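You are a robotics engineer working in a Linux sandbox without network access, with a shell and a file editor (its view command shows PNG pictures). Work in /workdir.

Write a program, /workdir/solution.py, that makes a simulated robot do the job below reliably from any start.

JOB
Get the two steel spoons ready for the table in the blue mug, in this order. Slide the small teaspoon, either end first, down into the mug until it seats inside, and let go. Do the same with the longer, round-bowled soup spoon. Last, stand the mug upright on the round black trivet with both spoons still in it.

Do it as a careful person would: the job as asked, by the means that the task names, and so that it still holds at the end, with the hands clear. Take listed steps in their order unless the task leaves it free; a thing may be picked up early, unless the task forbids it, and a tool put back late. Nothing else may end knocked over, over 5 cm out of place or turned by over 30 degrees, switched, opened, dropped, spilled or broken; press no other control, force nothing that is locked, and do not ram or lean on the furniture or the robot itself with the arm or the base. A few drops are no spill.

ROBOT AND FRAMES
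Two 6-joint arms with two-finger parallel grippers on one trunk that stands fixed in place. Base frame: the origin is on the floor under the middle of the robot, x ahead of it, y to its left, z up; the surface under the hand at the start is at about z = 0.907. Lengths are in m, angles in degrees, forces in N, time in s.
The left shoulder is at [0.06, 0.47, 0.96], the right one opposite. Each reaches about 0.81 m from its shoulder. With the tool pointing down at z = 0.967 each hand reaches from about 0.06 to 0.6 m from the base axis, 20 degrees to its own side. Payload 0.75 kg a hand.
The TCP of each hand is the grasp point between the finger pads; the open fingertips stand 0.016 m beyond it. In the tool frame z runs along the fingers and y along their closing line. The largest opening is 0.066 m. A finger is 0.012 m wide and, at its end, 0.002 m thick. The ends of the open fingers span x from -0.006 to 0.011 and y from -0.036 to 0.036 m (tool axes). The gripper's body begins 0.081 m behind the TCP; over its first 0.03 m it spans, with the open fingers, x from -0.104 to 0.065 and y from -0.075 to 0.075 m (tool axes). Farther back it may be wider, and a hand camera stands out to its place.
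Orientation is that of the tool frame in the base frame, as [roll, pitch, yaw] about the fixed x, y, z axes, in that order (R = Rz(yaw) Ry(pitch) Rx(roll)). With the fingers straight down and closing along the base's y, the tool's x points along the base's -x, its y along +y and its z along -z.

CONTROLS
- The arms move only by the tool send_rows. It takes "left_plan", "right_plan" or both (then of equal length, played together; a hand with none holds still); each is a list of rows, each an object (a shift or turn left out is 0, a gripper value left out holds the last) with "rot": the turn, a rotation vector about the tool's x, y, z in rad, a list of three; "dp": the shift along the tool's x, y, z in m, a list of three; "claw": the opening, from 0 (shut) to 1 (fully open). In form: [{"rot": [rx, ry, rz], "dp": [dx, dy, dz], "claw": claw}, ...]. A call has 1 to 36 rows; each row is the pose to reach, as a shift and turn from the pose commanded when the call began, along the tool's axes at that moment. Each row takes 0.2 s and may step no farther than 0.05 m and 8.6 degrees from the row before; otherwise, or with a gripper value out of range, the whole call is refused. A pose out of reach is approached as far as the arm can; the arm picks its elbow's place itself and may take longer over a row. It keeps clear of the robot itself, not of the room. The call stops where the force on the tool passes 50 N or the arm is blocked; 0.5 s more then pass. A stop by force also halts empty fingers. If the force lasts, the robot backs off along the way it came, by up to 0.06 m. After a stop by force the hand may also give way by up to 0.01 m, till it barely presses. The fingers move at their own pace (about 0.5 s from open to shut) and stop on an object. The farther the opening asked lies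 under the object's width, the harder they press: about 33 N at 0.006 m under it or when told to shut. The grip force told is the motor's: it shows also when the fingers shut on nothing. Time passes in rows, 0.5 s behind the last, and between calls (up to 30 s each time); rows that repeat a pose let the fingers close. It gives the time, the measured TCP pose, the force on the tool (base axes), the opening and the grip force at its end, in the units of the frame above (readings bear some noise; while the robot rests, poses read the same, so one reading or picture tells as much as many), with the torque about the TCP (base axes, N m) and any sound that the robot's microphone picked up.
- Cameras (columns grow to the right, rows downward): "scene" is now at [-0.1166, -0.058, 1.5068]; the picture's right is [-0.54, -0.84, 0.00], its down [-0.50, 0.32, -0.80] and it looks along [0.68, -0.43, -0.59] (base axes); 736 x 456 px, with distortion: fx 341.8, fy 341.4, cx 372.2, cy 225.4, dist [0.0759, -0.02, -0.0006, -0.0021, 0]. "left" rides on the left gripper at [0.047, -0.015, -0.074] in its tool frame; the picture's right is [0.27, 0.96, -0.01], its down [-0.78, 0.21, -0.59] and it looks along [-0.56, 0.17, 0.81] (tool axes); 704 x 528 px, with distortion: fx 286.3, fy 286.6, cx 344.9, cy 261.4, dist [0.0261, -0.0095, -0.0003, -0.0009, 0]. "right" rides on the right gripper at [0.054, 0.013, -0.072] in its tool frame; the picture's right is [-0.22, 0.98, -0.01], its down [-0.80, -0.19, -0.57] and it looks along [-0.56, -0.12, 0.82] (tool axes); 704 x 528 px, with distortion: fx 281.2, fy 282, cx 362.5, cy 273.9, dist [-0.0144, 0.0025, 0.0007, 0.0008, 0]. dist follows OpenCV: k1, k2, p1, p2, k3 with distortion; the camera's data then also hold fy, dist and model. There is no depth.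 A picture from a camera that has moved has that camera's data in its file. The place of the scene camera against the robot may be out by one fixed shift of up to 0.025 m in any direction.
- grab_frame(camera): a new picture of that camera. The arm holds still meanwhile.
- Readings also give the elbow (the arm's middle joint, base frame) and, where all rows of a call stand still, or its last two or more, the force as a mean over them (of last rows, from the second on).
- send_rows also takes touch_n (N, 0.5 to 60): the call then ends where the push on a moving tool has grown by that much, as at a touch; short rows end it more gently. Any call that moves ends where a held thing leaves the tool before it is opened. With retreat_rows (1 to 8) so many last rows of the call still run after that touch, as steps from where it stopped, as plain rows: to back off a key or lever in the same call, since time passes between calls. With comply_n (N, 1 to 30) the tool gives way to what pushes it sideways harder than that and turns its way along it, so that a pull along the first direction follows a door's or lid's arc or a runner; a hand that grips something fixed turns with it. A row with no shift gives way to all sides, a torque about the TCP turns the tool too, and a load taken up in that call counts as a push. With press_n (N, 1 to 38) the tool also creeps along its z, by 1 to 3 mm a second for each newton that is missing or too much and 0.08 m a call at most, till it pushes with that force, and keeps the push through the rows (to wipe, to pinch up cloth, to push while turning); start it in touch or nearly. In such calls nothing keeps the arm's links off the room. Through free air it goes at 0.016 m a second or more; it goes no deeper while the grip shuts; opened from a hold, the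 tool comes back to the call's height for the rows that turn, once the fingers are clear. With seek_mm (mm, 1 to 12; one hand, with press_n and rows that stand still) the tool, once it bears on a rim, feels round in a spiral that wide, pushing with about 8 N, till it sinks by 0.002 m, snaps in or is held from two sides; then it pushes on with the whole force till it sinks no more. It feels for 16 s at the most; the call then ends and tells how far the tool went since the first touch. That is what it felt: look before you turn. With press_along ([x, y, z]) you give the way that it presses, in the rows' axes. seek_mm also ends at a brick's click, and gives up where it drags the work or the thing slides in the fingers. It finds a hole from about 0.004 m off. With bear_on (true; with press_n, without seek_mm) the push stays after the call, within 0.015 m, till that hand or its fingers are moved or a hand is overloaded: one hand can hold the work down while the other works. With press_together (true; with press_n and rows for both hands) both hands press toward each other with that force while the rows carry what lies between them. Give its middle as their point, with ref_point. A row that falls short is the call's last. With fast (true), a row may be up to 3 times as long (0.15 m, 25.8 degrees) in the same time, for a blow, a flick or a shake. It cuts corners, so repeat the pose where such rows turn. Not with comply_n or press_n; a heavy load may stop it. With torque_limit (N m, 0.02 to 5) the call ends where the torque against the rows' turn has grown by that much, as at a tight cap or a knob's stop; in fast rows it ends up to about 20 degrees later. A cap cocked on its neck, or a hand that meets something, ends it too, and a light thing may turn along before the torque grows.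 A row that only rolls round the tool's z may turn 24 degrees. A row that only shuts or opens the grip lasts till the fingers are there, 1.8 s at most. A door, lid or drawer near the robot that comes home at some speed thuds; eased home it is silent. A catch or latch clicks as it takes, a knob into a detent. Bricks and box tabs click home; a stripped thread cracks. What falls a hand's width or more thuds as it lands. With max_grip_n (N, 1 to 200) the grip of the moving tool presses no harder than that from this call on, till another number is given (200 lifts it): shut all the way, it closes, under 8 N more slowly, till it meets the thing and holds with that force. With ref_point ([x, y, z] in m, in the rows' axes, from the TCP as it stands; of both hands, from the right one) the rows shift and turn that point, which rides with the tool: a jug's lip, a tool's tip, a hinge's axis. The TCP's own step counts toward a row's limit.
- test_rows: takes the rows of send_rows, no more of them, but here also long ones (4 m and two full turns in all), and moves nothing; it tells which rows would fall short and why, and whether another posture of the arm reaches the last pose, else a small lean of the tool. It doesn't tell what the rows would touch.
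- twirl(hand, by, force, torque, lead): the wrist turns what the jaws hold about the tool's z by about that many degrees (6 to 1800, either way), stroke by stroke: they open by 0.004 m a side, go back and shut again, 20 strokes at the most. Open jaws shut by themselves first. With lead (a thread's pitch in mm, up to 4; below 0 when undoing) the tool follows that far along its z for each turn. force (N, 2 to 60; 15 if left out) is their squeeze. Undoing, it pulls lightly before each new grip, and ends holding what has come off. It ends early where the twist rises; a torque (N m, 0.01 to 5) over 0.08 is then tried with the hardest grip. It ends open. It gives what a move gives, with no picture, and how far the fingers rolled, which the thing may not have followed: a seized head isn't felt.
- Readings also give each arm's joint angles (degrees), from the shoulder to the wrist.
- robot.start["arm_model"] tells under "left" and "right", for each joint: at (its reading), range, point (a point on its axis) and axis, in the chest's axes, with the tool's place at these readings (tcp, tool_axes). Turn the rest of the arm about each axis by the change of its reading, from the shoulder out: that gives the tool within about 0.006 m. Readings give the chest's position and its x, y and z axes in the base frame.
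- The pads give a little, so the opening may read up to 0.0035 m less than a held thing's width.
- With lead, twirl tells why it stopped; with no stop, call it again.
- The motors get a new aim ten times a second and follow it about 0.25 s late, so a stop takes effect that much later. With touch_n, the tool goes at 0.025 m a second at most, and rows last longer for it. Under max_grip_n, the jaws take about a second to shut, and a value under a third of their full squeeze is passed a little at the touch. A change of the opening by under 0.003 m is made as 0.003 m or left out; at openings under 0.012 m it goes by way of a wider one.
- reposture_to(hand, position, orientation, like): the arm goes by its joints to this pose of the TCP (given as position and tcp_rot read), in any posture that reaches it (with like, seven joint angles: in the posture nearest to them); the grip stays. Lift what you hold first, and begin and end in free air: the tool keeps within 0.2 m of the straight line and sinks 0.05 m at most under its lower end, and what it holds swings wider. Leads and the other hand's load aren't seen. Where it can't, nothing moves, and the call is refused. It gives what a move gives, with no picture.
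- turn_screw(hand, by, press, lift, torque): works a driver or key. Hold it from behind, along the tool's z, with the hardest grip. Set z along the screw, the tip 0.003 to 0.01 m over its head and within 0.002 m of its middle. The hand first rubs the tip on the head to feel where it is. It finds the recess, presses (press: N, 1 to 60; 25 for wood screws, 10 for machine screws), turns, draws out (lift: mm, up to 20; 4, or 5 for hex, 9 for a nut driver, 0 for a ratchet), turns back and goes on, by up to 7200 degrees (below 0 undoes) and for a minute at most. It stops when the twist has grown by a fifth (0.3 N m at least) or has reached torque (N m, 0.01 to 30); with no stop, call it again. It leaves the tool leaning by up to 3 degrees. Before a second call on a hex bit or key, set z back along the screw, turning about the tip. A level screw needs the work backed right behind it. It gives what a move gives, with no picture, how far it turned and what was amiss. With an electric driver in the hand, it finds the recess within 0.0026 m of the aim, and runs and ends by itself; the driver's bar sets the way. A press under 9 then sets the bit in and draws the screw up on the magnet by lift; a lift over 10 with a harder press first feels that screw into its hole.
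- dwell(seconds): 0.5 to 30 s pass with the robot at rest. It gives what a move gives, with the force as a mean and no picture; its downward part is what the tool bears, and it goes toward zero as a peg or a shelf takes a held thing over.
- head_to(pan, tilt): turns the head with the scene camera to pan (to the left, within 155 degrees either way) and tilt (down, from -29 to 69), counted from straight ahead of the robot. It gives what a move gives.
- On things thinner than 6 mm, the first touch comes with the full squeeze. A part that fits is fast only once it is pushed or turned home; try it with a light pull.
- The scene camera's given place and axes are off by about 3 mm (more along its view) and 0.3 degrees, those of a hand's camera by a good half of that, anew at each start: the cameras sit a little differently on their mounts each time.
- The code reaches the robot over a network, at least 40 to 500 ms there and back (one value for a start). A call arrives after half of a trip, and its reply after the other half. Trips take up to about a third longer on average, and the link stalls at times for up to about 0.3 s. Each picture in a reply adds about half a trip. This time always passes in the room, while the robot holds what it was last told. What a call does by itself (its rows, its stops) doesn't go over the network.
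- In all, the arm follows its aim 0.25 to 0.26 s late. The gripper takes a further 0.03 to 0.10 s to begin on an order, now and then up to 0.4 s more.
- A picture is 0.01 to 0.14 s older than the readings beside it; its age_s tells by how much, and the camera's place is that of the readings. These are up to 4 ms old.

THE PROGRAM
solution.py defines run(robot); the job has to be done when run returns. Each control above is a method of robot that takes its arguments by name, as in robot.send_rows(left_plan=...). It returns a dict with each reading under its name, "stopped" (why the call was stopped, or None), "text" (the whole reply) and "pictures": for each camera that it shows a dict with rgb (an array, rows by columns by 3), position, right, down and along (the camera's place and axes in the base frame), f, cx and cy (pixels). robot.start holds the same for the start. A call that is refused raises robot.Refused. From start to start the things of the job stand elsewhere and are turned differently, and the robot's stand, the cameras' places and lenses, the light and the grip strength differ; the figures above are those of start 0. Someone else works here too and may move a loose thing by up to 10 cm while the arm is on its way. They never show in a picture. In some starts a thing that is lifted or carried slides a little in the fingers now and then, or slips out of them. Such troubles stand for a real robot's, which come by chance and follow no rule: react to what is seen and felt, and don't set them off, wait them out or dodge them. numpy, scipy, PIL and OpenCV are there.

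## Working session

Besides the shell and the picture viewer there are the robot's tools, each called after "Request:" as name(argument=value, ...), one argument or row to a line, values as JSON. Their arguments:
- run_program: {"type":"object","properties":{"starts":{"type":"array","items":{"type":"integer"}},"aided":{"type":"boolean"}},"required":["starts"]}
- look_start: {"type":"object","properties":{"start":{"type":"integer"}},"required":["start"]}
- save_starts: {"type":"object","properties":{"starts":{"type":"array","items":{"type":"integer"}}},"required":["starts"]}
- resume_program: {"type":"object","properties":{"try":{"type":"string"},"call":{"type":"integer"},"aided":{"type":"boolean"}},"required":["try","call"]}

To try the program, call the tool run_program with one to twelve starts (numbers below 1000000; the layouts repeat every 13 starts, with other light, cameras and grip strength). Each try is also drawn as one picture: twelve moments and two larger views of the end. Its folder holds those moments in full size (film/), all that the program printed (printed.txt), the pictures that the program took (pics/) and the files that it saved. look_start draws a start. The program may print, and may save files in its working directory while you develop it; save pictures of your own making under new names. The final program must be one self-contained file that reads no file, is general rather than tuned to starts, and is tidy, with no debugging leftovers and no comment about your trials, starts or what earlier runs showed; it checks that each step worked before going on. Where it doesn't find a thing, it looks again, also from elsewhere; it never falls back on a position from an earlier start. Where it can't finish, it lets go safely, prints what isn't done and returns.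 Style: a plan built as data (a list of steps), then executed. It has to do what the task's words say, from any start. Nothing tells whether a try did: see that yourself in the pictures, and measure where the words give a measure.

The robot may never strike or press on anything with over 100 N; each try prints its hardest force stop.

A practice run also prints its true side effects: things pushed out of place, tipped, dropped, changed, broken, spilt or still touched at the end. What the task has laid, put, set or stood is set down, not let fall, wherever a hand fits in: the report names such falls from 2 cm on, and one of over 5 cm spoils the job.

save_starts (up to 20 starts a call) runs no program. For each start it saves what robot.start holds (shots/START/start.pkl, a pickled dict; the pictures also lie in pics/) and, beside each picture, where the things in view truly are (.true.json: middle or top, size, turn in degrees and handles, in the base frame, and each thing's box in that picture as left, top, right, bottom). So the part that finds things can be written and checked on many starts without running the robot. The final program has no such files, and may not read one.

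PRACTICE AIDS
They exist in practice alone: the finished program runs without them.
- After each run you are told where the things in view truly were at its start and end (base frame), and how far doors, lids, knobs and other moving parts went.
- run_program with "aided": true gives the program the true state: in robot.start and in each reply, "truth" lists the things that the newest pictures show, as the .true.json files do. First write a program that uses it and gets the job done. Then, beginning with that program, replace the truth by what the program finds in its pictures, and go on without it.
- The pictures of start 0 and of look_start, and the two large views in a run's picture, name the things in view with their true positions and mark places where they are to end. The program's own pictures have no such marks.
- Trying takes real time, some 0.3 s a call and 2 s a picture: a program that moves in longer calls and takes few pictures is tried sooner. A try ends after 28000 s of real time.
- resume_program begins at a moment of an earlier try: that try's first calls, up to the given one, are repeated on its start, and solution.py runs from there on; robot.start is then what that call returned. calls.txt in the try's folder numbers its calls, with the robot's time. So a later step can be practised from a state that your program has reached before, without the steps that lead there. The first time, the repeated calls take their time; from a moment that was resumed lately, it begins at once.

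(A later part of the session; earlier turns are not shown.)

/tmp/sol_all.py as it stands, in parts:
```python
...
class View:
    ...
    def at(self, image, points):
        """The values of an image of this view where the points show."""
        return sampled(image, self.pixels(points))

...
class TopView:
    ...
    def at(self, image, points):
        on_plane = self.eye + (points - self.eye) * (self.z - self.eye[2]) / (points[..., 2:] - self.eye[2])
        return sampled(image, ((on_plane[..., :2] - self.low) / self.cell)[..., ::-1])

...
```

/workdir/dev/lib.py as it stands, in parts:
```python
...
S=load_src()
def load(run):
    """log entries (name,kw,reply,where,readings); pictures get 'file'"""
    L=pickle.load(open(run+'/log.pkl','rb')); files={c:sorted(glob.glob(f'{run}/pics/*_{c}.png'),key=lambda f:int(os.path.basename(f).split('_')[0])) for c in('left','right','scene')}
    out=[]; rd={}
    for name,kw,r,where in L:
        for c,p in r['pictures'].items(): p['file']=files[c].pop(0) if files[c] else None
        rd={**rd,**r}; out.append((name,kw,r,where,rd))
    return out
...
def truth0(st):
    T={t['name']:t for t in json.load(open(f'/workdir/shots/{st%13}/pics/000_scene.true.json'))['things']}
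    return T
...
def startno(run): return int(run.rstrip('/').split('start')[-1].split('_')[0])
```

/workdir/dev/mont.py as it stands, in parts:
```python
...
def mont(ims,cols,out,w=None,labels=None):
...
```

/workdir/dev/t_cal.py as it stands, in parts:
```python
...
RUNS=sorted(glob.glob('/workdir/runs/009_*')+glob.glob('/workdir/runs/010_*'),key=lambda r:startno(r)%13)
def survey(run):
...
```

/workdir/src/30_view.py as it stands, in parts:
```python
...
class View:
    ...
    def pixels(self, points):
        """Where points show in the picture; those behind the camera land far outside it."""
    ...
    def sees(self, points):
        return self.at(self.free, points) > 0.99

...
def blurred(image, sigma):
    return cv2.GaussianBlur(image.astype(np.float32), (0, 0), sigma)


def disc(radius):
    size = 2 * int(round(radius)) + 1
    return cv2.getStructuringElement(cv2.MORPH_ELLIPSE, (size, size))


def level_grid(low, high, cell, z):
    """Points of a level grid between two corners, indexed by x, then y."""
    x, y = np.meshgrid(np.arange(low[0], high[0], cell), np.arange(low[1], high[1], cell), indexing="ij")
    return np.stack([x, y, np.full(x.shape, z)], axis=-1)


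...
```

```bash
cd /workdir && cat src/30_view.py src/40_mug.py
```

```text
# ---------------------------------------------------------------------------------------------- pictures

class View:
    """A picture with its camera's lens, place and axes, and a mask of what the robot's fingers leave free."""

    def __init__(self, picture):
        self.rgb = np.asarray(picture["rgb"], np.float32)
        self.grey = self.rgb.mean(axis=2)
        self.place = np.array(picture["position"], float)
        self.axes = np.column_stack([picture["right"], picture["down"], picture["along"]])
        self.focal = np.array([picture["f"], picture.get("fy", picture["f"])], float)
        self.middle = np.array([picture["cx"], picture["cy"]], float)
        self.distortion = np.array(picture.get("dist", np.zeros(5)), float)
        self.free = np.ones(self.grey.shape, np.float32)

    def pixels(self, points):
        """Where points show in the picture; those behind the camera land far outside it."""
        local = (points - self.place) @ self.axes
        x, y = np.moveaxis(np.clip(local[..., :2] / np.maximum(local[..., 2:], 1e-6), -20, 20), -1, 0)
        k1, k2, p1, p2, k3 = self.distortion
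        square = np.minimum(x * x + y * y, 3.5)
        radial = 1 + square * (k1 + square * (k2 + square * k3)) + 2 * (p1 * y + p2 * x)
        return np.stack([x * radial + p2 * square, y * radial + p1 * square], axis=-1) * self.focal + self.middle

    def local_rays(self, pixels):
        """Unit rays through pixels, in the camera's own axes."""
        lens = np.array([[self.focal[0], 0, self.middle[0]], [0, self.focal[1], self.middle[1]], [0, 0, 1]])
        flat = cv2.undistortPoints(np.array(pixels, float).reshape(-1, 1, 2), lens, self.distortion)[:, 0]
        return unit(np.column_stack([flat, np.ones(len(flat))]))

    def on_level(self, pixels, z):
        """The points at height z that show at these pixels."""
        rays = self.local_rays(pixels) @ self.axes.T
        return self.place + rays * ((z - self.place[2]) / np.minimum(rays[:, 2:], -1e-3))

    def at(self, image, points):
        """The values of an image of this view where the points show."""
        return sampled(image, self.pixels(points))

    def sees(self, points):
        return self.at(self.free, points) > 0.99

    def pixel_size(self, point):
        return length(point - self.place) / self.focal[0]


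def sampled(image, pixels):
    """Interpolated values of an image at an array of pixels; zero outside it."""
    flat = pixels.reshape(-1, 2).astype(np.float32)
    rows = np.resize(flat, (len(flat) // 1024 + 1, 1024, 2))
    values = cv2.remap(image, rows, None, cv2.INTER_LINEAR)
    return values.reshape((-1,) + image.shape[2:])[:len(flat)].reshape(pixels.shape[:-1] + image.shape[2:])


def blurred(image, sigma):
    return cv2.GaussianBlur(image.astype(np.float32), (0, 0), sigma)


def disc(radius):
    size = 2 * int(round(radius)) + 1
    return cv2.getStructuringElement(cv2.MORPH_ELLIPSE, (size, size))


def level_grid(low, high, cell, z):
    """Points of a level grid between two corners, indexed by x, then y."""
    x, y = np.meshgrid(np.arange(low[0], high[0], cell), np.arange(low[1], high[1], cell), indexing="ij")
    return np.stack([x, y, np.full(x.shape, z)], axis=-1)


class HandCamera:
    """The camera on an arm's gripper."""

    FINGER_HULL = np.array([[0.008, -0.001, 0.018], [-0.007, -0.001, 0.018], [0.008, 0.004, 0.018], [0.026, -0.001, -0.045],
                            [-0.03, -0.001, -0.066], [0.028, 0.03, -0.045], [0.028, 0.12, -0.045], [-0.03, 0.12, -0.066]])

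    def __init__(self, arm):
        self.arm = arm
        view = View(arm.link.robot.start["pictures"][arm.hand])
        place, rot = arm.read_pose()
        self.mount_place, self.mount_axes = (view.place - place) @ rot, rot.T @ view.axes

    def pose(self, joints):
        place, rot = forward(self.arm.hand, joints)
        return place + rot @ self.mount_place, rot @ self.mount_axes

    def look(self):
        return self.view_of(self.arm.link.call("grab_frame", camera=self.arm.hand)["pictures"][self.arm.hand])

    def view_of(self, picture):
        view = View(picture)
        rot = view.axes @ self.mount_axes.T
        place = view.place - rot @ self.mount_place
        view.read_joints = backward(self.arm.hand, place, rot)
        for side in (-1, 1):
            hull = (self.FINGER_HULL + [0, self.arm.opening / 2, 0]) * [1, side, 1]
            cv2.fillConvexPoly(view.free, cv2.convexHull(view.pixels(place + hull @ rot.T).astype(np.int32)), 0)
        view.place, view.axes = self.pose(view.read_joints + self.arm.offsets)
        return view

    def calibrate(self, views):
        """Find the joints' offsets with which the rays to features seen in two views meet, and correct the views."""
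        first, second, rays_first, rays_second = shared_features(views)
        if len(set(zip(first, second))) < len(views):
            raise Trouble(f"the {self.arm.hand} camera's pictures have too little in common to calibrate the arm")
        read = np.array([view.read_joints for view in views])
        read_places = forward(self.arm.hand, read)[0]
        usual_offsets = np.array([1.0, 1.0, 1.0, 3.0, 2.0, 4.0]) * DEG
        usual_play = np.r_[[0.0015] * 3, [0.2 * DEG] * 3]

        def poses(unknowns):
            places, axes = self.pose(read + unknowns[:6] * usual_offsets)
            play = unknowns[6:].reshape(-1, 6) * usual_play
            return places + play[:, :3], Rotation.from_rotvec(play[:, 3:]).as_matrix() @ axes

        def misfit(unknowns, noise):
            places, axes = poses(unknowns)
            base = unit(places[second] - places[first])
            ray_a, ray_b = rotated(axes[first], rays_first), rotated(axes[second], rays_second)
            across_a, across_b = np.cross(base, ray_a), np.cross(base, ray_b)
            gap = (across_a * ray_b).sum(axis=1) / np.hypot(length(across_a), length(across_b)) / noise
            tcp_error = forward(self.arm.hand, read + unknowns[:6] * usual_offsets)[0] - read_places
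            return np.r_[tempered(gap), unknowns, tcp_error.mean(axis=0) / 0.003]

        unknowns = np.zeros(6 + 6 * len(views))
        for noise in (0.03, 0.01, 0.003):
            unknowns = least_squares(misfit, unknowns, args=(noise,), max_nfev=12).x
        self.arm.offsets = unknowns[:6] * usual_offsets
        for view, place, axes in zip(views, *poses(unknowns)):
            view.place, view.axes = place, axes


def tempered(misfit):
    """Misfits scaled so that least squares gives little weight to those well over one."""
    return np.sign(misfit) * np.sqrt(np.log1p(misfit**2))


def shared_features(views):
    """Features matched between pairs of views: both views' numbers and both local rays of each."""
    sift, matcher = cv2.SIFT_create(1200, contrastThreshold=0.02, enable_precise_upscale=True), cv2.BFMatcher()
    found = []
    for view in views:
        evened = (255 * (view.grey / 255)**0.7).astype(np.uint8)
        spots, marks = sift.detectAndCompute(evened, cv2.erode(view.free.astype(np.uint8), disc(6)))
        found.append((view.local_rays([spot.pt for spot in spots]), np.sqrt(marks)) if len(spots) > 10 else None)
    rows = [np.zeros((0, 8))]
    for i, j in combinations([k for k, features in enumerate(found) if features], 2):
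        pairs = [(best.queryIdx, best.trainIdx) for best, other in matcher.knnMatch(found[i][1], found[j][1], k=2)
                 if best.distance < 0.78 * other.distance]
        if len(pairs) < 12:
            continue
        ray_a, ray_b = found[i][0][[a for a, _ in pairs]], found[j][0][[b for _, b in pairs]]
        _, agree = cv2.findEssentialMat(ray_a[:, :2] / ray_a[:, 2:], ray_b[:, :2] / ray_b[:, 2:], np.eye(3),
                                        cv2.RANSAC, 0.999, 0.005)
        if agree is not None and agree.sum() >= 12:
            rows.append(np.column_stack([np.full(len(pairs), i), np.full(len(pairs), j), ray_a, ray_b])[agree[:, 0] > 0])
    rows = np.vstack(rows)
    return rows[:, 0].astype(int), rows[:, 1].astype(int), rows[:, 2:5], rows[:, 5:]


# ---------------------------------------------------------------------------------------------- finding the mug

WORK_LOW, WORK_HIGH = np.array([0.18, -0.85]), np.array([0.92, 0.85])


@dataclass
class Mug:
    foot: np.ndarray
    radius: float = 0.039
    height: float = 0.096
    handle: float = None

    WALL = 0.005
    FLOOR = 0.009

    @property
    def mouth(self):
        return self.foot + self.height * UP


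def blueness(view):
    """From 0 to 1: how much each pixel looks like blue glaze."""
    red, _, blue = cv2.split(blurred(view.rgb, 0.8))
    return np.clip(((blue - red) / (blue + red + 15) - 0.12) / 0.3, 0, 1)


def seen_mean(values, seen, unseen=0.0):
    """The mean along the last axis of what is seen; it goes toward `unseen` where hardly anything is."""
    prior = 0.05 * values.shape[-1]
    return ((values * seen).sum(axis=-1) + prior * unseen) / (seen.sum(axis=-1) + prior)


def find_mug(view, like, low=WORK_LOW, high=WORK_HIGH):
    """The mug between two corners, as a blue wall under a pale mouth; `like` gives its size and level."""
    feet = level_grid(low, high, 0.008, like.foot[2]).reshape(-1, 1, 3)
    facing = bearing(view.place - feet)
    angles, levels = every_mix(np.linspace(-1, 1, 7), np.linspace(0.15, 0.88, 5))
    wall = feet + like.radius * heading(facing + angles) + (like.height * levels)[:, None] * UP
    mouth = feet + like.height * UP + 0.7 * like.radius * heading(np.arange(10) * np.pi / 5)
    angles, levels = every_mix([-np.pi / 2, np.pi / 2], np.linspace(0.1, 0.9, 5))
    beside = feet + 1.3 * like.radius * heading(facing + angles) + (like.height * levels)[:, None] * UP
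    blue = blueness(view)
    in_wall, in_mouth, in_beside = (seen_mean(view.at(blue, part), view.sees(part), unseen)
                                    for part, unseen in ((wall, 0), (mouth, 0.3), (beside, 0.3)))
    score = in_wall - in_mouth - 0.5 * in_beside
    if score.max() < 0.4:
        return None
    return replace(like, foot=feet[score.argmax(), 0])


def mug_outline(mug, view):
    """Points on the rim, the flanks and the foot as the view shows them, with the outline's direction at each."""
    to_camera = view.place - mug.foot
    facing, half = bearing(to_camera), np.arccos(min(mug.radius / length(to_camera[:2]), 1))
    round_rim = np.arange(40) * np.pi / 20
    flanks, levels = every_mix([-1, 1], np.linspace(0.15, 0.85, 8))
    round_foot = facing + half * np.linspace(-0.75, 0.75, 12)
    points = np.vstack([mug.mouth - 0.001 * UP + (mug.radius - 0.0005) * heading(round_rim),
                        mug.foot + mug.radius * heading(facing + flanks * half) + (mug.height * levels)[:, None] * UP,
                        mug.foot + 0.004 * UP + (mug.radius - 0.001) * heading(round_foot)])
    along = np.vstack([heading(round_rim + np.pi / 2), flanks[:, None] * UP, heading(round_foot + np.pi / 2)])
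    return points, along, np.arange(len(points)) < len(round_rim)


def mug_edges(mug, view, reach):
    """The picture's edge nearest to each outline point: its pixel, its normal and whether there is one."""
    points, along, on_rim = mug_outline(mug, view)
    pixels = view.pixels(points)
    normals = unit(view.pixels(points + 0.001 * along) - pixels)[:, ::-1] * [-1, 1]
    span = max(reach / view.pixel_size(mug.mouth), 2.5)
    steps = np.arange(-span, span + 0.1, 0.25)
    across = pixels[:, None] + steps[:, None] * normals[:, None]
    colours = sampled(view.rgb, across)
    profile = np.where(on_rim[:, None], colours[..., 0], colours[..., 2] - colours[..., 0])
    drop = -4 * ndimage.gaussian_filter1d(profile, 3, axis=1, order=1, mode="nearest")
    best = (drop * (1 - 0.4 * (steps / span)**2)).argmax(axis=1)
    rows = np.arange(len(points))
    return across[rows, best], normals, (drop[rows, best] > 2.5) & (sampled(view.free, across).min(axis=1) > 0.99)


def fit_mug(views, mug, level_doubt=0.0001, size_doubt=0.0001):
    """The mug whose outline best matches the views, or None if too little of it does."""
    first = np.r_[mug.foot, mug.radius, mug.height]
    doubt = np.array([0.03, 0.03, level_doubt, size_doubt / 2, size_doubt])

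    def shaped(unknowns):
        values = first + unknowns * doubt
        return replace(mug, foot=values[:3], radius=values[3], height=values[4])

    def gaps(unknowns, edges):
        return np.concatenate([((view.pixels(mug_outline(shaped(unknowns), view)[0]) - pixels) * normals).sum(axis=1)[found]
                               * min(view.pixel_size(mug.mouth), 0.0015)
                               for view, (pixels, normals, found) in zip(views, edges)])

    unknowns = np.zeros(5)
    for reach in (0.016, 0.01, 0.006, 0.004):
        edges = [mug_edges(shaped(unknowns), view, reach) for view in views]
        unknowns = least_squares(lambda x: np.r_[tempered(gaps(x, edges) / (reach / 3)), 0.7 * x], unknowns, max_nfev=8).x
    matching = abs(gaps(unknowns, edges)) < 0.002
    return shaped(unknowns) if matching.sum() >= 24 and matching.mean() > 0.55 else None


def find_handle(view, mug):
    """How well each of 72 directions of the mug's handle explains the blue beside the mug's body."""
    arc = np.linspace(-1.1, 1.1, 11)
    points = (mug.foot + heading(np.arange(72) * 5 * DEG)[:, None] * (mug.radius * (1 + 0.83 * np.cos(arc)))[:, None]
              + (mug.height * (0.55 + 0.33 * np.sin(arc)))[:, None] * UP)
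    beside = view.free.copy()
    body = mug_outline(replace(mug, radius=mug.radius + 0.004), view)[0]
    cv2.fillConvexPoly(beside, cv2.convexHull(view.pixels(body).astype(np.int32)), 0)
    red, _, blue = cv2.split(blurred(view.rgb, 0.8))
    tint = view.at((blue - red) / (blue + red + 15), points)
    shown = view.at(beside, points) > 0.99
    if not shown.any():
        return np.zeros(72)
    return (np.clip((tint - np.median(tint[shown]) - 0.1) / 0.1, -1, 1) * shown).sum(axis=1)
```

```bash
cd /workdir && cat src/50_flat.py dev/rec.py dev/lib.py dev/exp6.py dev/t_cal.py dev/t_flat.py dev/mont.py
```

```text
# ---------------------------------------------------------------------------------------------- finding flat things

class TopView:
    """A view redrawn from straight above on a level plane, as the logarithm of its brightness."""

    def __init__(self, view, low, high, cell, z):
        self.eye, self.low, self.cell, self.z = view.place, low, cell, z
        self.points = level_grid(low, high, cell, z)
        fineness = cell / view.pixel_size(self.points.mean(axis=(0, 1)))
        self.seen = view.sees(self.points).astype(np.float32)
        self.light = np.log(view.at(blurred(view.grey, max(0.5 * fineness, 0.4)), self.points) + 8)

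    def at(self, image, points):
        on_plane = self.eye + (points - self.eye) * (self.z - self.eye[2]) / (points[..., 2:] - self.eye[2])
        return sampled(image, ((on_plane[..., :2] - self.low) / self.cell)[..., ::-1])

    def smoothed(self, image, weight, width):
        return blurred(image * weight, width / self.cell) / (blurred(weight, width / self.cell) + 1e-6)

    def gleam(self):
        """From 0 to 1: how much brighter each spot is than the counter around it."""
        even = np.where(self.seen > 0, self.smoothed(self.light, self.seen, 0.004), 9).astype(np.float32)
        floor = cv2.morphologyEx(even, cv2.MORPH_OPEN, disc(0.033 / self.cell))
        counter = self.smoothed(self.light, self.seen * (even < floor + 0.3), 0.015)
        return (np.clip((self.light - np.maximum(counter, floor) - 0.1) / 0.45, 0, 1) * self.seen).astype(np.float32)


def peaks(score, spacing, count):
    """Indices of the highest local maxima of a map."""
    rows, columns = np.nonzero((score == ndimage.maximum_filter(score, spacing)) & (score > 0))
    order = np.argsort(-score[rows, columns])[:count]
    return rows[order], columns[order]


def climbed(score, start, steps, rounds=14):
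    """The parameters near `start` with the highest score, by a narrowing random search. `score` takes many at once."""
    chance = np.random.default_rng(0)
    best, top = np.array(start, float), -np.inf
    for shrink in np.geomspace(1, 0.08, rounds):
        trials = np.vstack([best, best + shrink * np.array(steps) * chance.standard_normal((60, len(best)))])
        scores = score(trials)
        best, top = trials[scores.argmax()], scores.max()
    return best, top


@dataclass(frozen=True)
class SpoonKind:
    """A spoon's usual length, and its bowl's length and width as shares of that."""
    name: str
    usual_length: float
    bowl_length: float
    bowl_width: float

    @staticmethod
    def rise(back):
        """Height of the lying spoon's upper face `back` from its tip, both as shares of its length."""
        return np.interp(back, [0, 0.28, 0.4, 0.5, 0.62, 1], [0.05, 0.055, 0.095, 0.104, 0.09, 0.017])

    def bowl(self, grown):
        """Points round the bowl, `grown` out from its edge, as (back, aside) in shares of the length."""
        angle = np.linspace(0.55, 2 * np.pi - 0.55, 20)
        return np.column_stack([self.bowl_length / 2 + (self.bowl_length / 2 + grown) * np.cos(angle),
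                                (self.bowl_width / 2 + grown) * np.sin(angle)])

    def handle(self, side, grown=0.0):
        """Points along the handle: `side` is 0 in its middle and -1 or 1 on its edges."""
        back = np.linspace(self.bowl_length + 0.06, 0.96, 21)
        return np.column_stack([back, side * (np.interp(back, [0.4, 0.9], [0.015, 0.038]) + grown)])


TEASPOON = SpoonKind("teaspoon", 0.139, 0.31, 0.205)
SOUP_SPOON = SpoonKind("soup spoon", 0.177, 0.265, 0.254)


@dataclass
class Spoon:
    """A lying spoon: `tip` is on the surface under the bowl's end, and `yaw` points from the handle to the bowl."""
    kind: SpoonKind
    tip: np.ndarray
    yaw: float
    length: float
    likeness: float = 0.0

    def under(self, back):
        return self.tip - back * heading(self.yaw)


def spoon_likeness(top, gleam, kind, poses, level):
    """How well spoons at these poses (x and y of the bowl's middle, yaw, length) match what gleams; 1 at best."""
    x, y, yaw, size = poses.T[:, :, None]

    def lit(shape, unseen, parts=1):
        back, aside = np.asarray(shape).T
        points = np.stack([x, y, level + 0 * x], axis=-1) + size[..., None] * (
            (kind.bowl_length / 2 - back)[:, None] * heading(yaw) + aside[:, None] * heading(yaw + np.pi / 2)
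            + kind.rise(back)[:, None] * UP)
        points = points.reshape(len(poses), parts, -1, 3)
        return seen_mean(top.at(gleam, points), top.at(top.seen, points) > 0.99, unseen)

    stem = (lit(kind.handle(-0.5), 0.4, 3) + lit(kind.handle(0.5), 0.4, 3)) / 2 - np.maximum(
        lit(kind.handle(-1, 0.025), 0.1, 3), lit(kind.handle(1, 0.025), 0.1, 3))
    bowl = lit(np.vstack([kind.bowl(-0.012), kind.bowl(-0.04)]), 0.2) - lit(np.vstack([kind.bowl(0.02), kind.bowl(0.05)]), 0.1)
    end = lit([(0.96, 0), (0.975, 0), (0.99, 0)], 0.5) - lit([(1.015, 0), (1.03, 0), (1.05, 0)], 0.1)
    parts = np.hstack([stem, bowl])
    return 0.35 * stem.mean(axis=1) + 0.35 * bowl[:, 0] + 0.1 * end[:, 0] + 0.2 * parts.min(axis=1)


def find_spoons(view, level, low=WORK_LOW, high=WORK_HIGH, cell=0.0018):
    """The spoons that lie between two corners, by kind."""
    top = TopView(view, low, high, cell, level + 0.009)
    gleam = top.gleam()
    blobs = (top.smoothed(gleam, top.seen, 0.009) - top.smoothed(gleam, top.seen, 0.025)) * top.seen
    bowls = top.points[peaks(blobs - 0.05, int(0.02 / cell), 120)]
    found = []
    for kind in (TEASPOON, SOUP_SPOON) if len(bowls) else ():
        def likeness(poses):
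            odd_size = np.maximum(abs(poses[:, 3] / kind.usual_length - 1) - 0.1, 0)
            return spoon_likeness(top, gleam, kind, poses, level) - 3 * odd_size

        which, yaws = every_mix(np.arange(len(bowls)), np.arange(120) * 3 * DEG)
        poses = np.column_stack([bowls[which, :2], yaws, np.full(len(yaws), kind.usual_length)])
        scores = likeness(poses).reshape(len(bowls), -1)
        for k in np.argsort(-scores.max(axis=1))[:6]:
            (x, y, yaw, size), score = climbed(likeness, poses[k * 120 + scores[k].argmax()], [0.004, 0.004, 0.05, 0.01], 20)
            tip = np.array([x, y, level]) + size * kind.bowl_length / 2 * heading(yaw)
            found.append(Spoon(kind, tip, wrapped(yaw), size, score))
    spoons = {}
    for spoon in sorted(found, key=lambda spoon: -spoon.likeness):
        taken = any(length(spoon.under(spoon.length / 2) - other.under(other.length / 2)) < 0.04
                    and abs(np.sin(spoon.yaw - other.yaw)) < 0.3 for other in spoons.values())
        if spoon.likeness > 0.4 and not taken:
            spoons.setdefault(spoon.kind, spoon)
    return spoons


@dataclass
class Trivet:
    top: np.ndarray
    radius: float
    likeness: float = 0.0

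    HEIGHT = 0.018


def trivet_pattern(radius, yaw, cell):
    """A ring with seven bars from above: iron light, gaps dark."""
    half = int(1.15 * radius / cell)
    x, y = np.mgrid[-half:half + 1, -half:half + 1] * cell
    out = np.hypot(x, y) / radius
    bars = np.cos(2 * np.pi * (x * np.cos(yaw) + y * np.sin(yaw)) / (PITCH * radius))
    return blurred(np.where(out < 0.89, bars - 0.3, 0.6 * (out < 1)), 0.7)

PITCH = 0.225

def find_trivet(view, level, low=WORK_LOW, high=WORK_HIGH):
    """The trivet between two corners."""
    top = TopView(view, low - 0.11, high + 0.11, 0.0025, level + Trivet.HEIGHT)
    if top.seen.sum() < 1000:
        return None
    pale = top.light > np.percentile(top.light[top.seen > 0], 35) + 0.8
    dark = top.seen * (cv2.dilate(pale.astype(np.uint8), disc(3)) == 0)
    relief = (np.clip(top.light - top.smoothed(top.light, dark, 0.025), -0.25, 0.25) * dark).astype(np.float32)
    best = Trivet(None, 0.0)
    for radius in np.arange(0.076, 0.106, 0.003):
        area = np.ones_like(trivet_pattern(radius, 0, top.cell))
        strength = np.sqrt(np.maximum(cv2.matchTemplate(relief**2, area, cv2.TM_CCORR), 0) + 0.002 * area.size)
        for yaw in np.arange(36) * 5 * DEG:
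            pattern = trivet_pattern(radius, yaw, top.cell)
            score = cv2.matchTemplate(relief, pattern / np.linalg.norm(pattern), cv2.TM_CCORR) / strength
            if score.max() > best.likeness:
                row, column = np.array(np.unravel_index(score.argmax(), score.shape)) + len(pattern) // 2
                best = Trivet(top.points[row, column], radius, score.max())
    return best if best.likeness > 0.35 else None




# ---- development recorder
import pickle as _pk, traceback as _tb, time as _time
_real_run = run
class _Rec:
    def __init__(s, robot):
        s._r = robot; s.start = robot.start; s.Refused = robot.Refused; s.log = []; s.truth = {}
        s._note('start', {}, robot.start)
    def _note(s, name, kw, r):
        d = {k: v for k, v in r.items() if k not in ('pictures', 'text')}
        d['pictures'] = {c: {k: v for k, v in p.items() if k != 'rgb'} for c, p in r.get('pictures', {}).items()}
        d['tail'] = r.get('text', '').split('head pan')[-1][22:]
        for t in r.get('truth') or []: s.truth[t['name']] = t
        if 'truth' in d: d['truth'] = [t for t in d['truth'] if t['name'] in ('mug', 'trivet', 'teaspoon', 'soup spoon')]
        where = '/'.join(f.name for f in _tb.extract_stack() if f.filename == _real_run.__code__.co_filename and f.name not in ('run', 'call', 'f', '_note', 'send'))
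        s.log.append((name, kw, d, where))
    def __getattr__(s, name):
        def f(**kw):
            r = getattr(s._r, name)(**kw); s._note(name, kw, r); return r
        return f
_REC = None
_NOTES = []
def note(*a):
    _NOTES.append((len(_REC.log), a))
def run(robot):
    global _REC
    np.set_printoptions(precision=4, suppress=True, linewidth=200)
    _REC = _Rec(robot)
    try:
        _real_run(_REC)
    finally:
        _pk.dump(_REC.log, open('log.pkl', 'wb'))
        with open('notes.txt', 'w') as f:
            for n, a in _NOTES: print(n - 1, *a, file=f)
import sys,glob,pickle,os,json,types
sys.path.insert(0,'/workdir/dev')
import numpy as np, cv2
from mont import mont
np.set_printoptions(precision=3,suppress=True,linewidth=200)
def load_src():
    m=types.ModuleType('sol'); sys.modules['sol']=m
    src=''.join(open(f).read() for f in sorted(glob.glob('/workdir/src/*.py')))
    open('/tmp/sol_all.py','w').write(src)
    exec(compile(src,'/tmp/sol_all.py','exec'),m.__dict__); return m
S=load_src()
def load(run):
    """log entries (name,kw,reply,where,readings); pictures get 'file'"""
    L=pickle.load(open(run+'/log.pkl','rb')); files={c:sorted(glob.glob(f'{run}/pics/*_{c}.png'),key=lambda f:int(os.path.basename(f).split('_')[0])) for c in('left','right','scene')}
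    out=[]; rd={}
    for name,kw,r,where in L:
        for c,p in r['pictures'].items(): p['file']=files[c].pop(0) if files[c] else None
        rd={**rd,**r}; out.append((name,kw,r,where,rd))
    return out
def pic(p): return {**p,'rgb':cv2.imread(p['file'])[...,::-1].copy()}
class FakeLink:
    def __init__(s,rd): s.readings=rd
def truth0(st):
    T={t['name']:t for t in json.load(open(f'/workdir/shots/{st%13}/pics/000_scene.true.json'))['things']}
    return T
def mugc(t):
    y=np.radians(t['yaw']); L,W,H=t['size']; c=np.array(t['centre'])-np.array([np.cos(y),np.sin(y),0])*(L-W)/2; c[2]=t['foot_top_z'][0]; return c
def startno(run): return int(run.rstrip('/').split('start')[-1].split('_')[0])
CLEAR_VIEW = 18*DEG
def looking(hand, swing, reach, height, target, aside, roll):
    wrist = shoulder(hand) + reach*heading(swing) + height*UP
    line = target - wrist
    rot = tool_axes(bearing(line)+aside, np.arccos(-unit(line)[2]), roll) @ turn('y', 14*DEG)
    return backward(hand, wrist + HAND*rot[:,2], rot)
SURVEY=[(-35,0.22,0.47,20,0),(-35,0.28,0.45,0,70),(0,0.12,0.50,-25,20),(35,0.2,0.48,0,70),(35,0.28,0.45,-20,0),(30,0.2,0.47,0,-70),(0,0.3,0.46,25,-10),(-25,0.18,0.48,0,-70)]
def run(robot):
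    link=Link(robot); arms={h:Arm(link,h) for h in SIDE}
    def goq(a,q): a.follow(np.linspace(a.joints,q,40),0.2)
    def park(a):
        s=SIDE[a.hand]; goq(a,looking(a.hand,-15*DEG*s,0.15,0.47,np.array([0.55,0.1*s,0.91]),0,0))
    for a in arms.values(): park(a)
    m=np.array(robot.truth['mug']['centre']); T=np.array([0.68,m[1]-0.1,0.93])
    link.call('head_to',pan=float(np.degrees(np.arctan2(m[1]-0.05,0.62))),tilt=42)
    link.call('grab_frame',camera='scene')
    for h,a in arms.items():
        s=-SIDE[h]
        for sw,re,he,asd,ro in SURVEY:
            q=looking(h,bearing(T-shoulder(h))+s*sw*DEG,re,he,T,s*asd*DEG,s*ro*DEG)
            goq(a,q); link.call('dwell',seconds=0.5); link.call('grab_frame',camera=h)
            note(h,np.degrees(q).round(),np.degrees(a.joints-q).round(1),a.pose[0])
        park(a); link.call('dwell',seconds=0.5); link.call('grab_frame',camera=h)
    link.call('grab_frame',camera='scene')
from lib import *
import time
RUNS=sorted(glob.glob('/workdir/runs/009_*')+glob.glob('/workdir/runs/010_*'),key=lambda r:startno(r)%13)
def survey(run):
    L=load(run); out={}
    link=FakeLink(L[0][4]); link.robot=types.SimpleNamespace(start={'pictures':{c:pic(p) for c,p in L[0][2]['pictures'].items()}})
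    for h in('left','right'):
        link.readings=L[0][4]
        arm=S.Arm(link,h); cam=S.HandCamera(arm)
        V=[cam.view_of(pic(r['pictures'][h])) for n,k,r,w,rd in L if h in r['pictures']]
        f=f'{run}/cal_{h}.pkl'
        if os.path.exists(f) and __name__!='__main__':
            arm.offsets,P=pickle.load(open(f,'rb'))
            for v,(a,b) in zip(V,P): v.place,v.axes=a,b
        else:
            t=time.time(); cam.calibrate(V); pickle.dump((arm.offsets,[(v.place,v.axes) for v in V]),open(f,'wb'))
            print(startno(run),h,np.degrees(arm.offsets).round(1),round(time.time()-t,1),end='  ' if h=='left' else '\n')
        out[h]=V
    out['scene']=[S.View(pic(r['pictures']['scene'])) for n,k,r,w,rd in L if 'scene' in r['pictures']]
    return out
if __name__=='__main__':
    ims=[]
    for run in RUNS:
        o=survey(run); c=mugc(truth0(startno(run))['mug'])+[0,0,0.05]
        for h,k in(('left',1),('right',5),('scene',1)):
            v=o[h][k]; u=v.pixels(c); r=0.085/v.pixel_size(c)
            im=cv2.warpAffine(v.rgb[...,::-1]*(0.6+0.4*v.free[...,None]),np.array([[r/75,0,u[0]-r],[0,r/75,u[1]-r]]),(150,150),flags=cv2.WARP_INVERSE_MAP|cv2.INTER_CUBIC)
            ims.append(im.clip(0,255).astype(np.uint8))
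    mont(ims,9,'/workdir/dev/m.png')
from t_cal import *
def hide(v,m):
    cv2.fillConvexPoly(v.free,cv2.convexHull(v.pixels(S.mug_outline(S.replace(m,radius=m.radius+0.004),v)[0]).astype(np.int32)),0)
def sperr(s,t):
    y=np.radians(t['yaw']); e=(s.under(s.length/2)-t['centre'])[:2]
    return np.linalg.norm(e)*1000,np.degrees(S.wrapped(s.yaw-y)),(s.length-t['size'][0])*1000
if __name__=='__main__':
  for run in RUNS:
    o=survey(run); T=truth0(startno(run)); z=T['mug']['foot_top_z'][0]; line=f'{startno(run):2d}'
    for v in (o['scene'][1],o['left'][-1],o['right'][-1]):
        t=time.time()
        m=S.find_mug(v,S.Mug(np.array([0,0,z])))
        m=m and S.fit_mug([v],m,1e-4,0.008)
        if m: hide(v,m)
        sp=S.find_spoons(v,z); tr=S.find_trivet(v,z); line+=' |'
        for k in (S.TEASPOON,S.SOUP_SPOON):
            line+=' %.2f(%3.0f %4.0f %3.0f)'%(sp[k].likeness,*sperr(sp[k],T[k.name])) if k in sp else ' '*19
        line+=' T%.2f(%3.0f %2.0f)'%(tr.likeness,np.linalg.norm((tr.top-T['trivet']['centre'])[:2])*1000,(tr.radius-T['trivet']['size'][0]/2)*1000) if tr else ' '*14
    print(line,round(time.time()-t,1))
import sys,cv2,numpy as np,glob,os
def mont(ims,cols,out,w=None,labels=None):
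    w=w or ims[0].shape[1]; h=max(int(i.shape[0]*w/i.shape[1]) for i in ims)
    T=[]
    for k,i in enumerate(ims):
        if i.ndim==2: i=cv2.cvtColor(i,cv2.COLOR_GRAY2BGR)
        t=np.zeros((h,w,3),np.uint8); j=cv2.resize(i,(w,int(i.shape[0]*w/i.shape[1])),interpolation=cv2.INTER_AREA); t[:j.shape[0]]=j
        if labels: cv2.putText(t,str(labels[k]),(4,14),0,0.45,(0,255,255),1)
        T.append(t)
    while len(T)%cols: T.append(np.zeros_like(T[0]))
    cv2.imwrite(out,np.vstack([np.hstack(T[k:k+cols]) for k in range(0,len(T),cols)]))
if __name__=='__main__':
    cols,w=int(sys.argv[1]),int(sys.argv[2]); fs=sys.argv[3:]
    mont([cv2.imread(f) for f in fs],cols,'/workdir/dev/m.png',w,[os.path.basename(f)[:-4] for f in fs])
```

```bash
cd /workdir && ls runs && python3 - <<'E'
import sys; sys.path.insert(0,'dev')
from t_cal import *
ims=[];lab=[]
for run in RUNS:
    L=load(run)
    f=[r['pictures']['scene']['file'] for n,k,r,w,rd in L if 'scene' in r['pictures']]
    ims.append(cv2.imread(f[1])); lab.append(startno(run))
mont(ims[:6],2,'dev/m.png',labels=lab[:6]); mont(ims[6:],2,'dev/m1.png',labels=lab[6:])
E
```

```text
002_start3
003_start4
004_start2
004_start4
004_start7
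005_start19
005_start2
005_start7
005_start8
006_start2
006_start8
007_start18
007_start8
009_start1
010_start10
010_start11
010_start12
010_start13
010_start16
010_start2
010_start4
010_start5
010_start6
010_start7
010_start8
010_start9
```

View /workdir/dev/m.png

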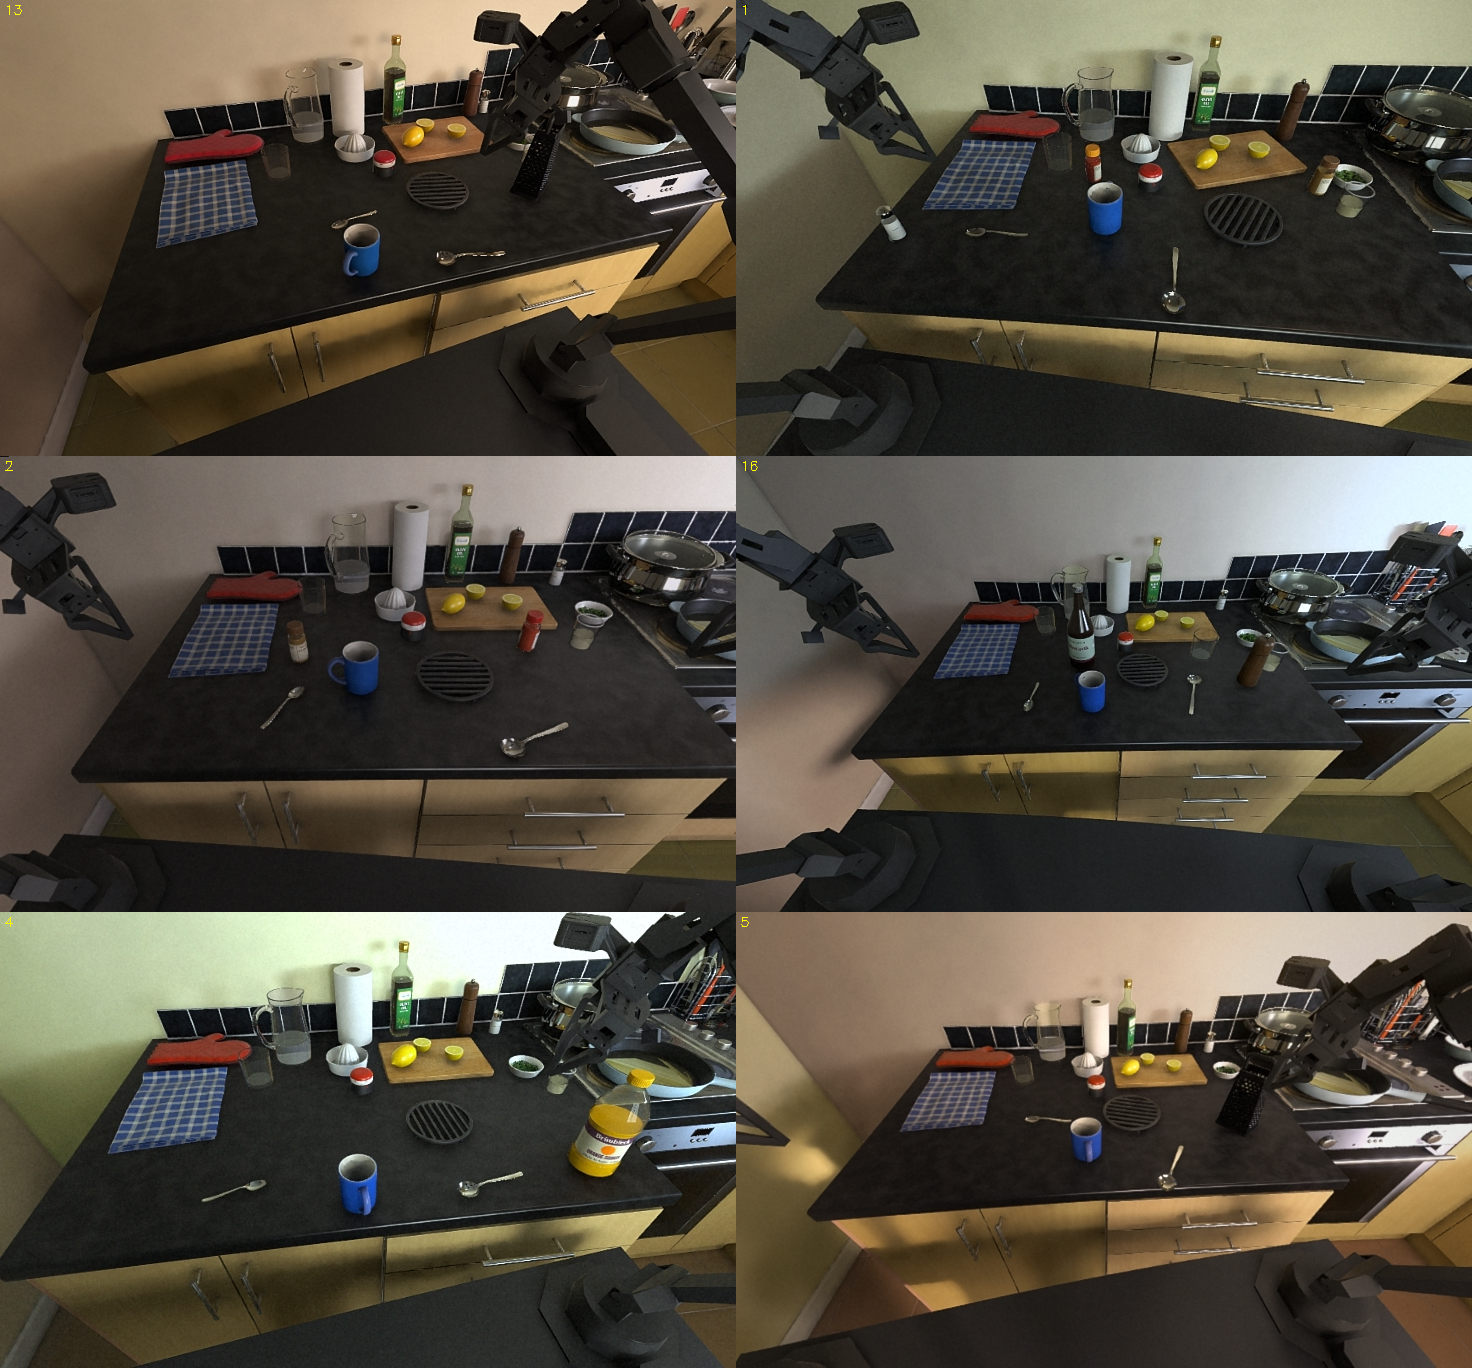

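View /workdir/dev/m1.png

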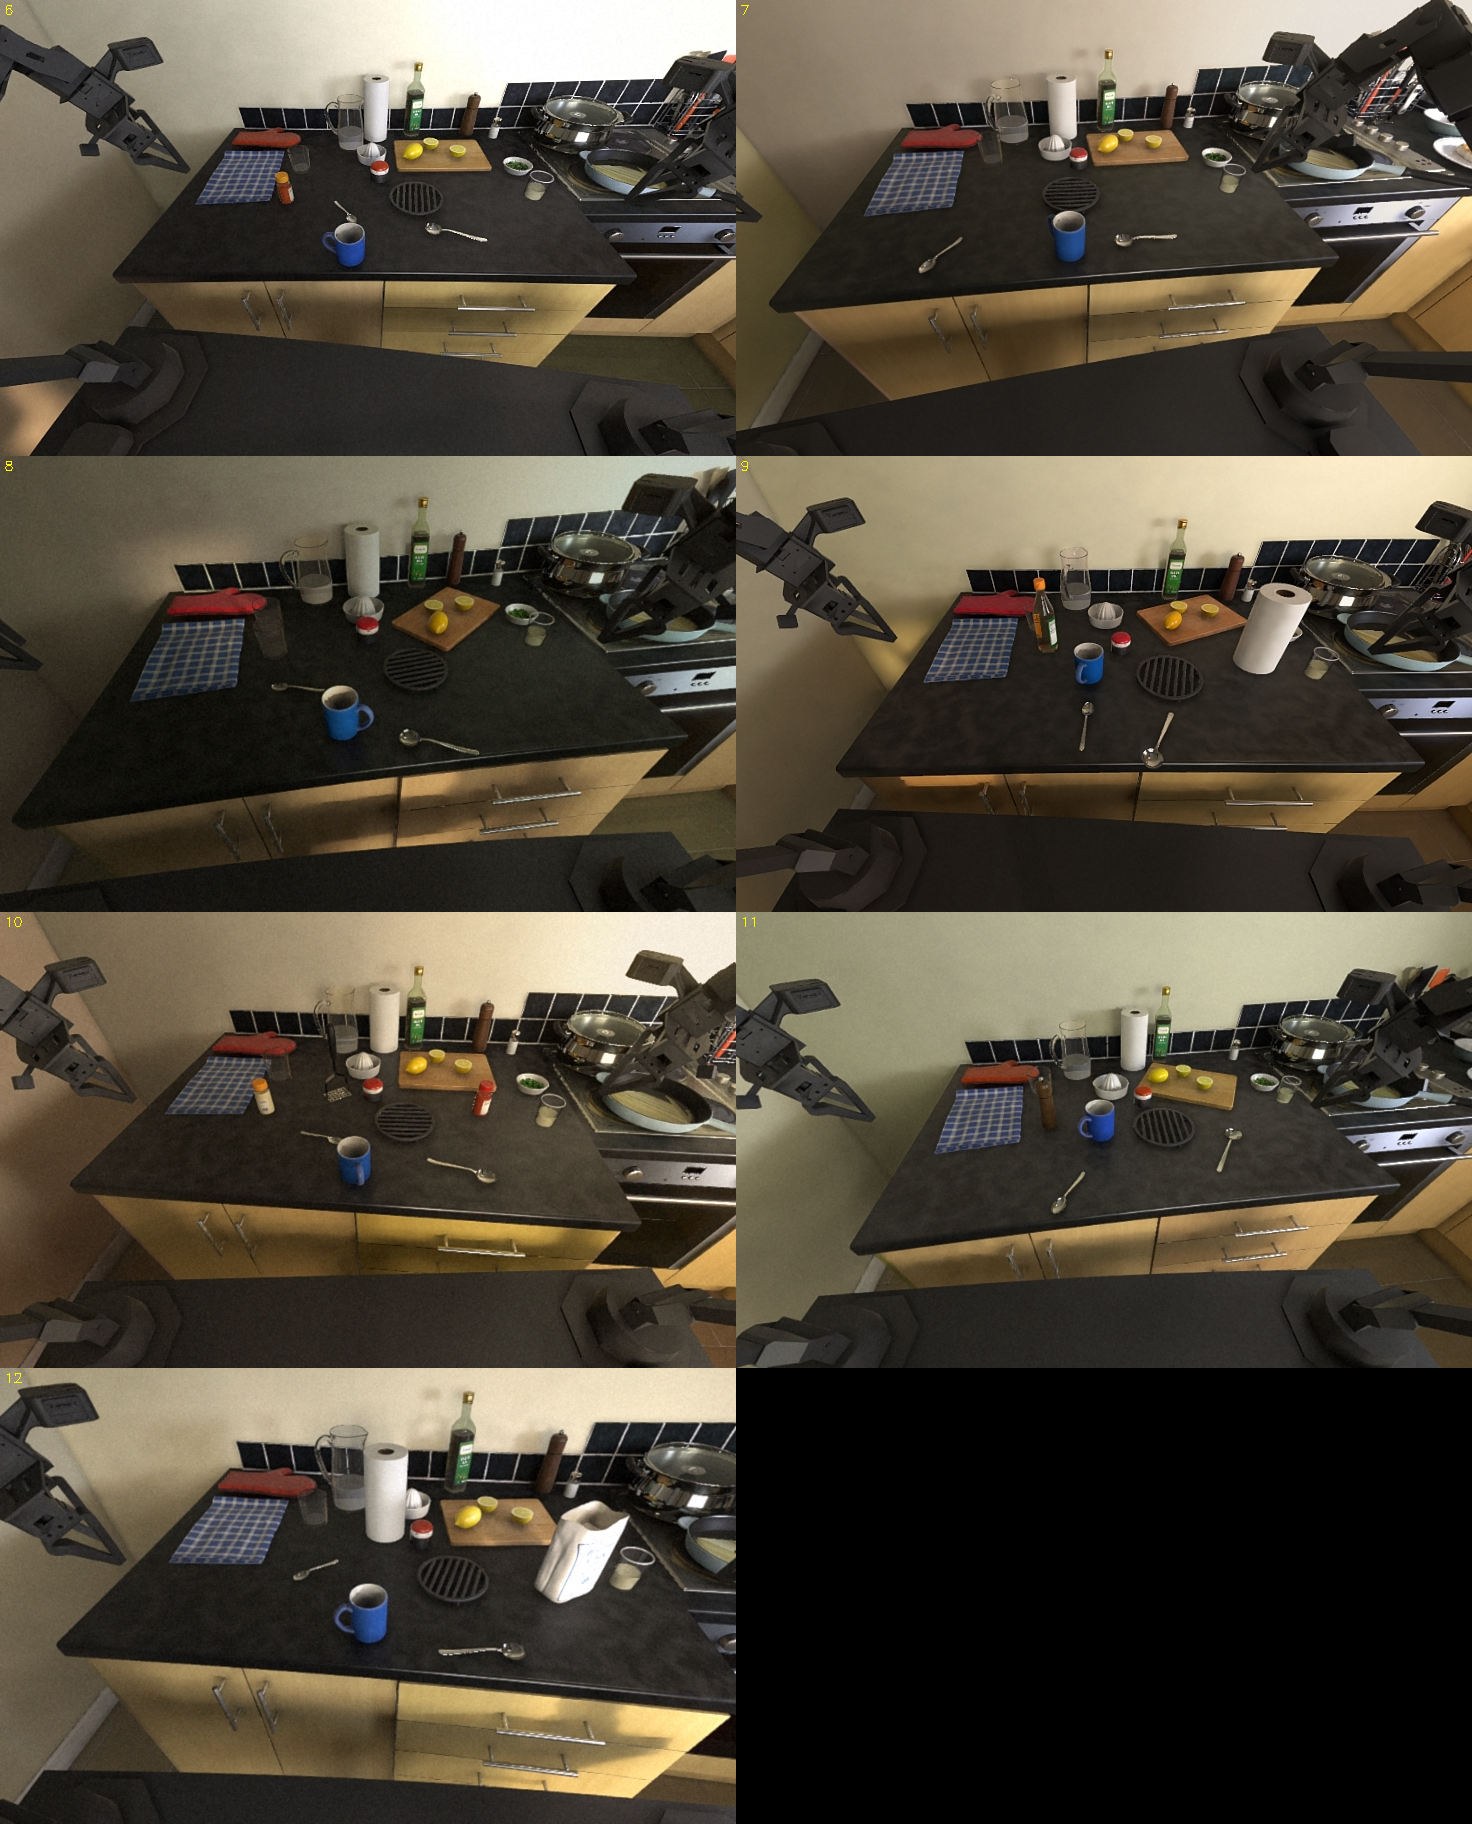

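```bash
cd /workdir && cat > src/45_counter.py <<'E'
# ---------------------------------------------------------------------------------------------- the counter

def bare_counter(view, level):
    """The mask of pixels that show the bare counter top: the largest even patch of the work area's usual colour."""
    light = np.log(blurred(view.rgb, 1.2) + 12)
    middle = level_grid((0.36, -0.3), (0.62, 0.3), 0.01, level)
    middle = middle[view.sees(middle)]
    if len(middle) < 50:
        return np.zeros_like(view.free)
    shade = light - np.median(view.at(light, middle), axis=0)
    grey = shade.mean(axis=2)
    slope = np.hypot(*np.gradient(grey))
    busy = (abs(grey) > 0.6) | (np.ptp(shade, axis=2) > 0.25) | (slope > 0.022 + 2 * np.median(view.at(slope, middle)))
    busy = cv2.morphologyEx(busy.astype(np.uint8), cv2.MORPH_CLOSE, disc(3))
    specks = ndimage.label(busy)[0]
    patches = ndimage.label(((busy == 0) | (np.bincount(specks.ravel())[specks] < 60)) & (view.free > 0))[0]
    column, row = view.pixels(middle).astype(int).T
    return (patches == 1 + np.bincount(patches[row, column], minlength=2)[1:].argmax()).astype(np.float32)


E
cat > dev/t_cnt.py <<'E'
from t_cal import *
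ims=[]
for run in RUNS:
    o=survey(run); T=truth0(startno(run)); z=T['mug']['foot_top_z'][0]
    for v in (o['scene'][1],o['left'][-1],o['right'][-1]):
        b=S.bare_counter(v,z)
        im=255*(v.rgb[...,::-1]/255)**0.6; im[...,1]+=50*b
        ims.append(im.clip(0,255).astype(np.uint8)[:420])
mont(ims[:18],3,'/workdir/dev/m.png',600); mont(ims[18:],3,'/workdir/dev/m1.png',600)
E
cd dev && python3 t_cnt.py
```

```text
(no output)
```

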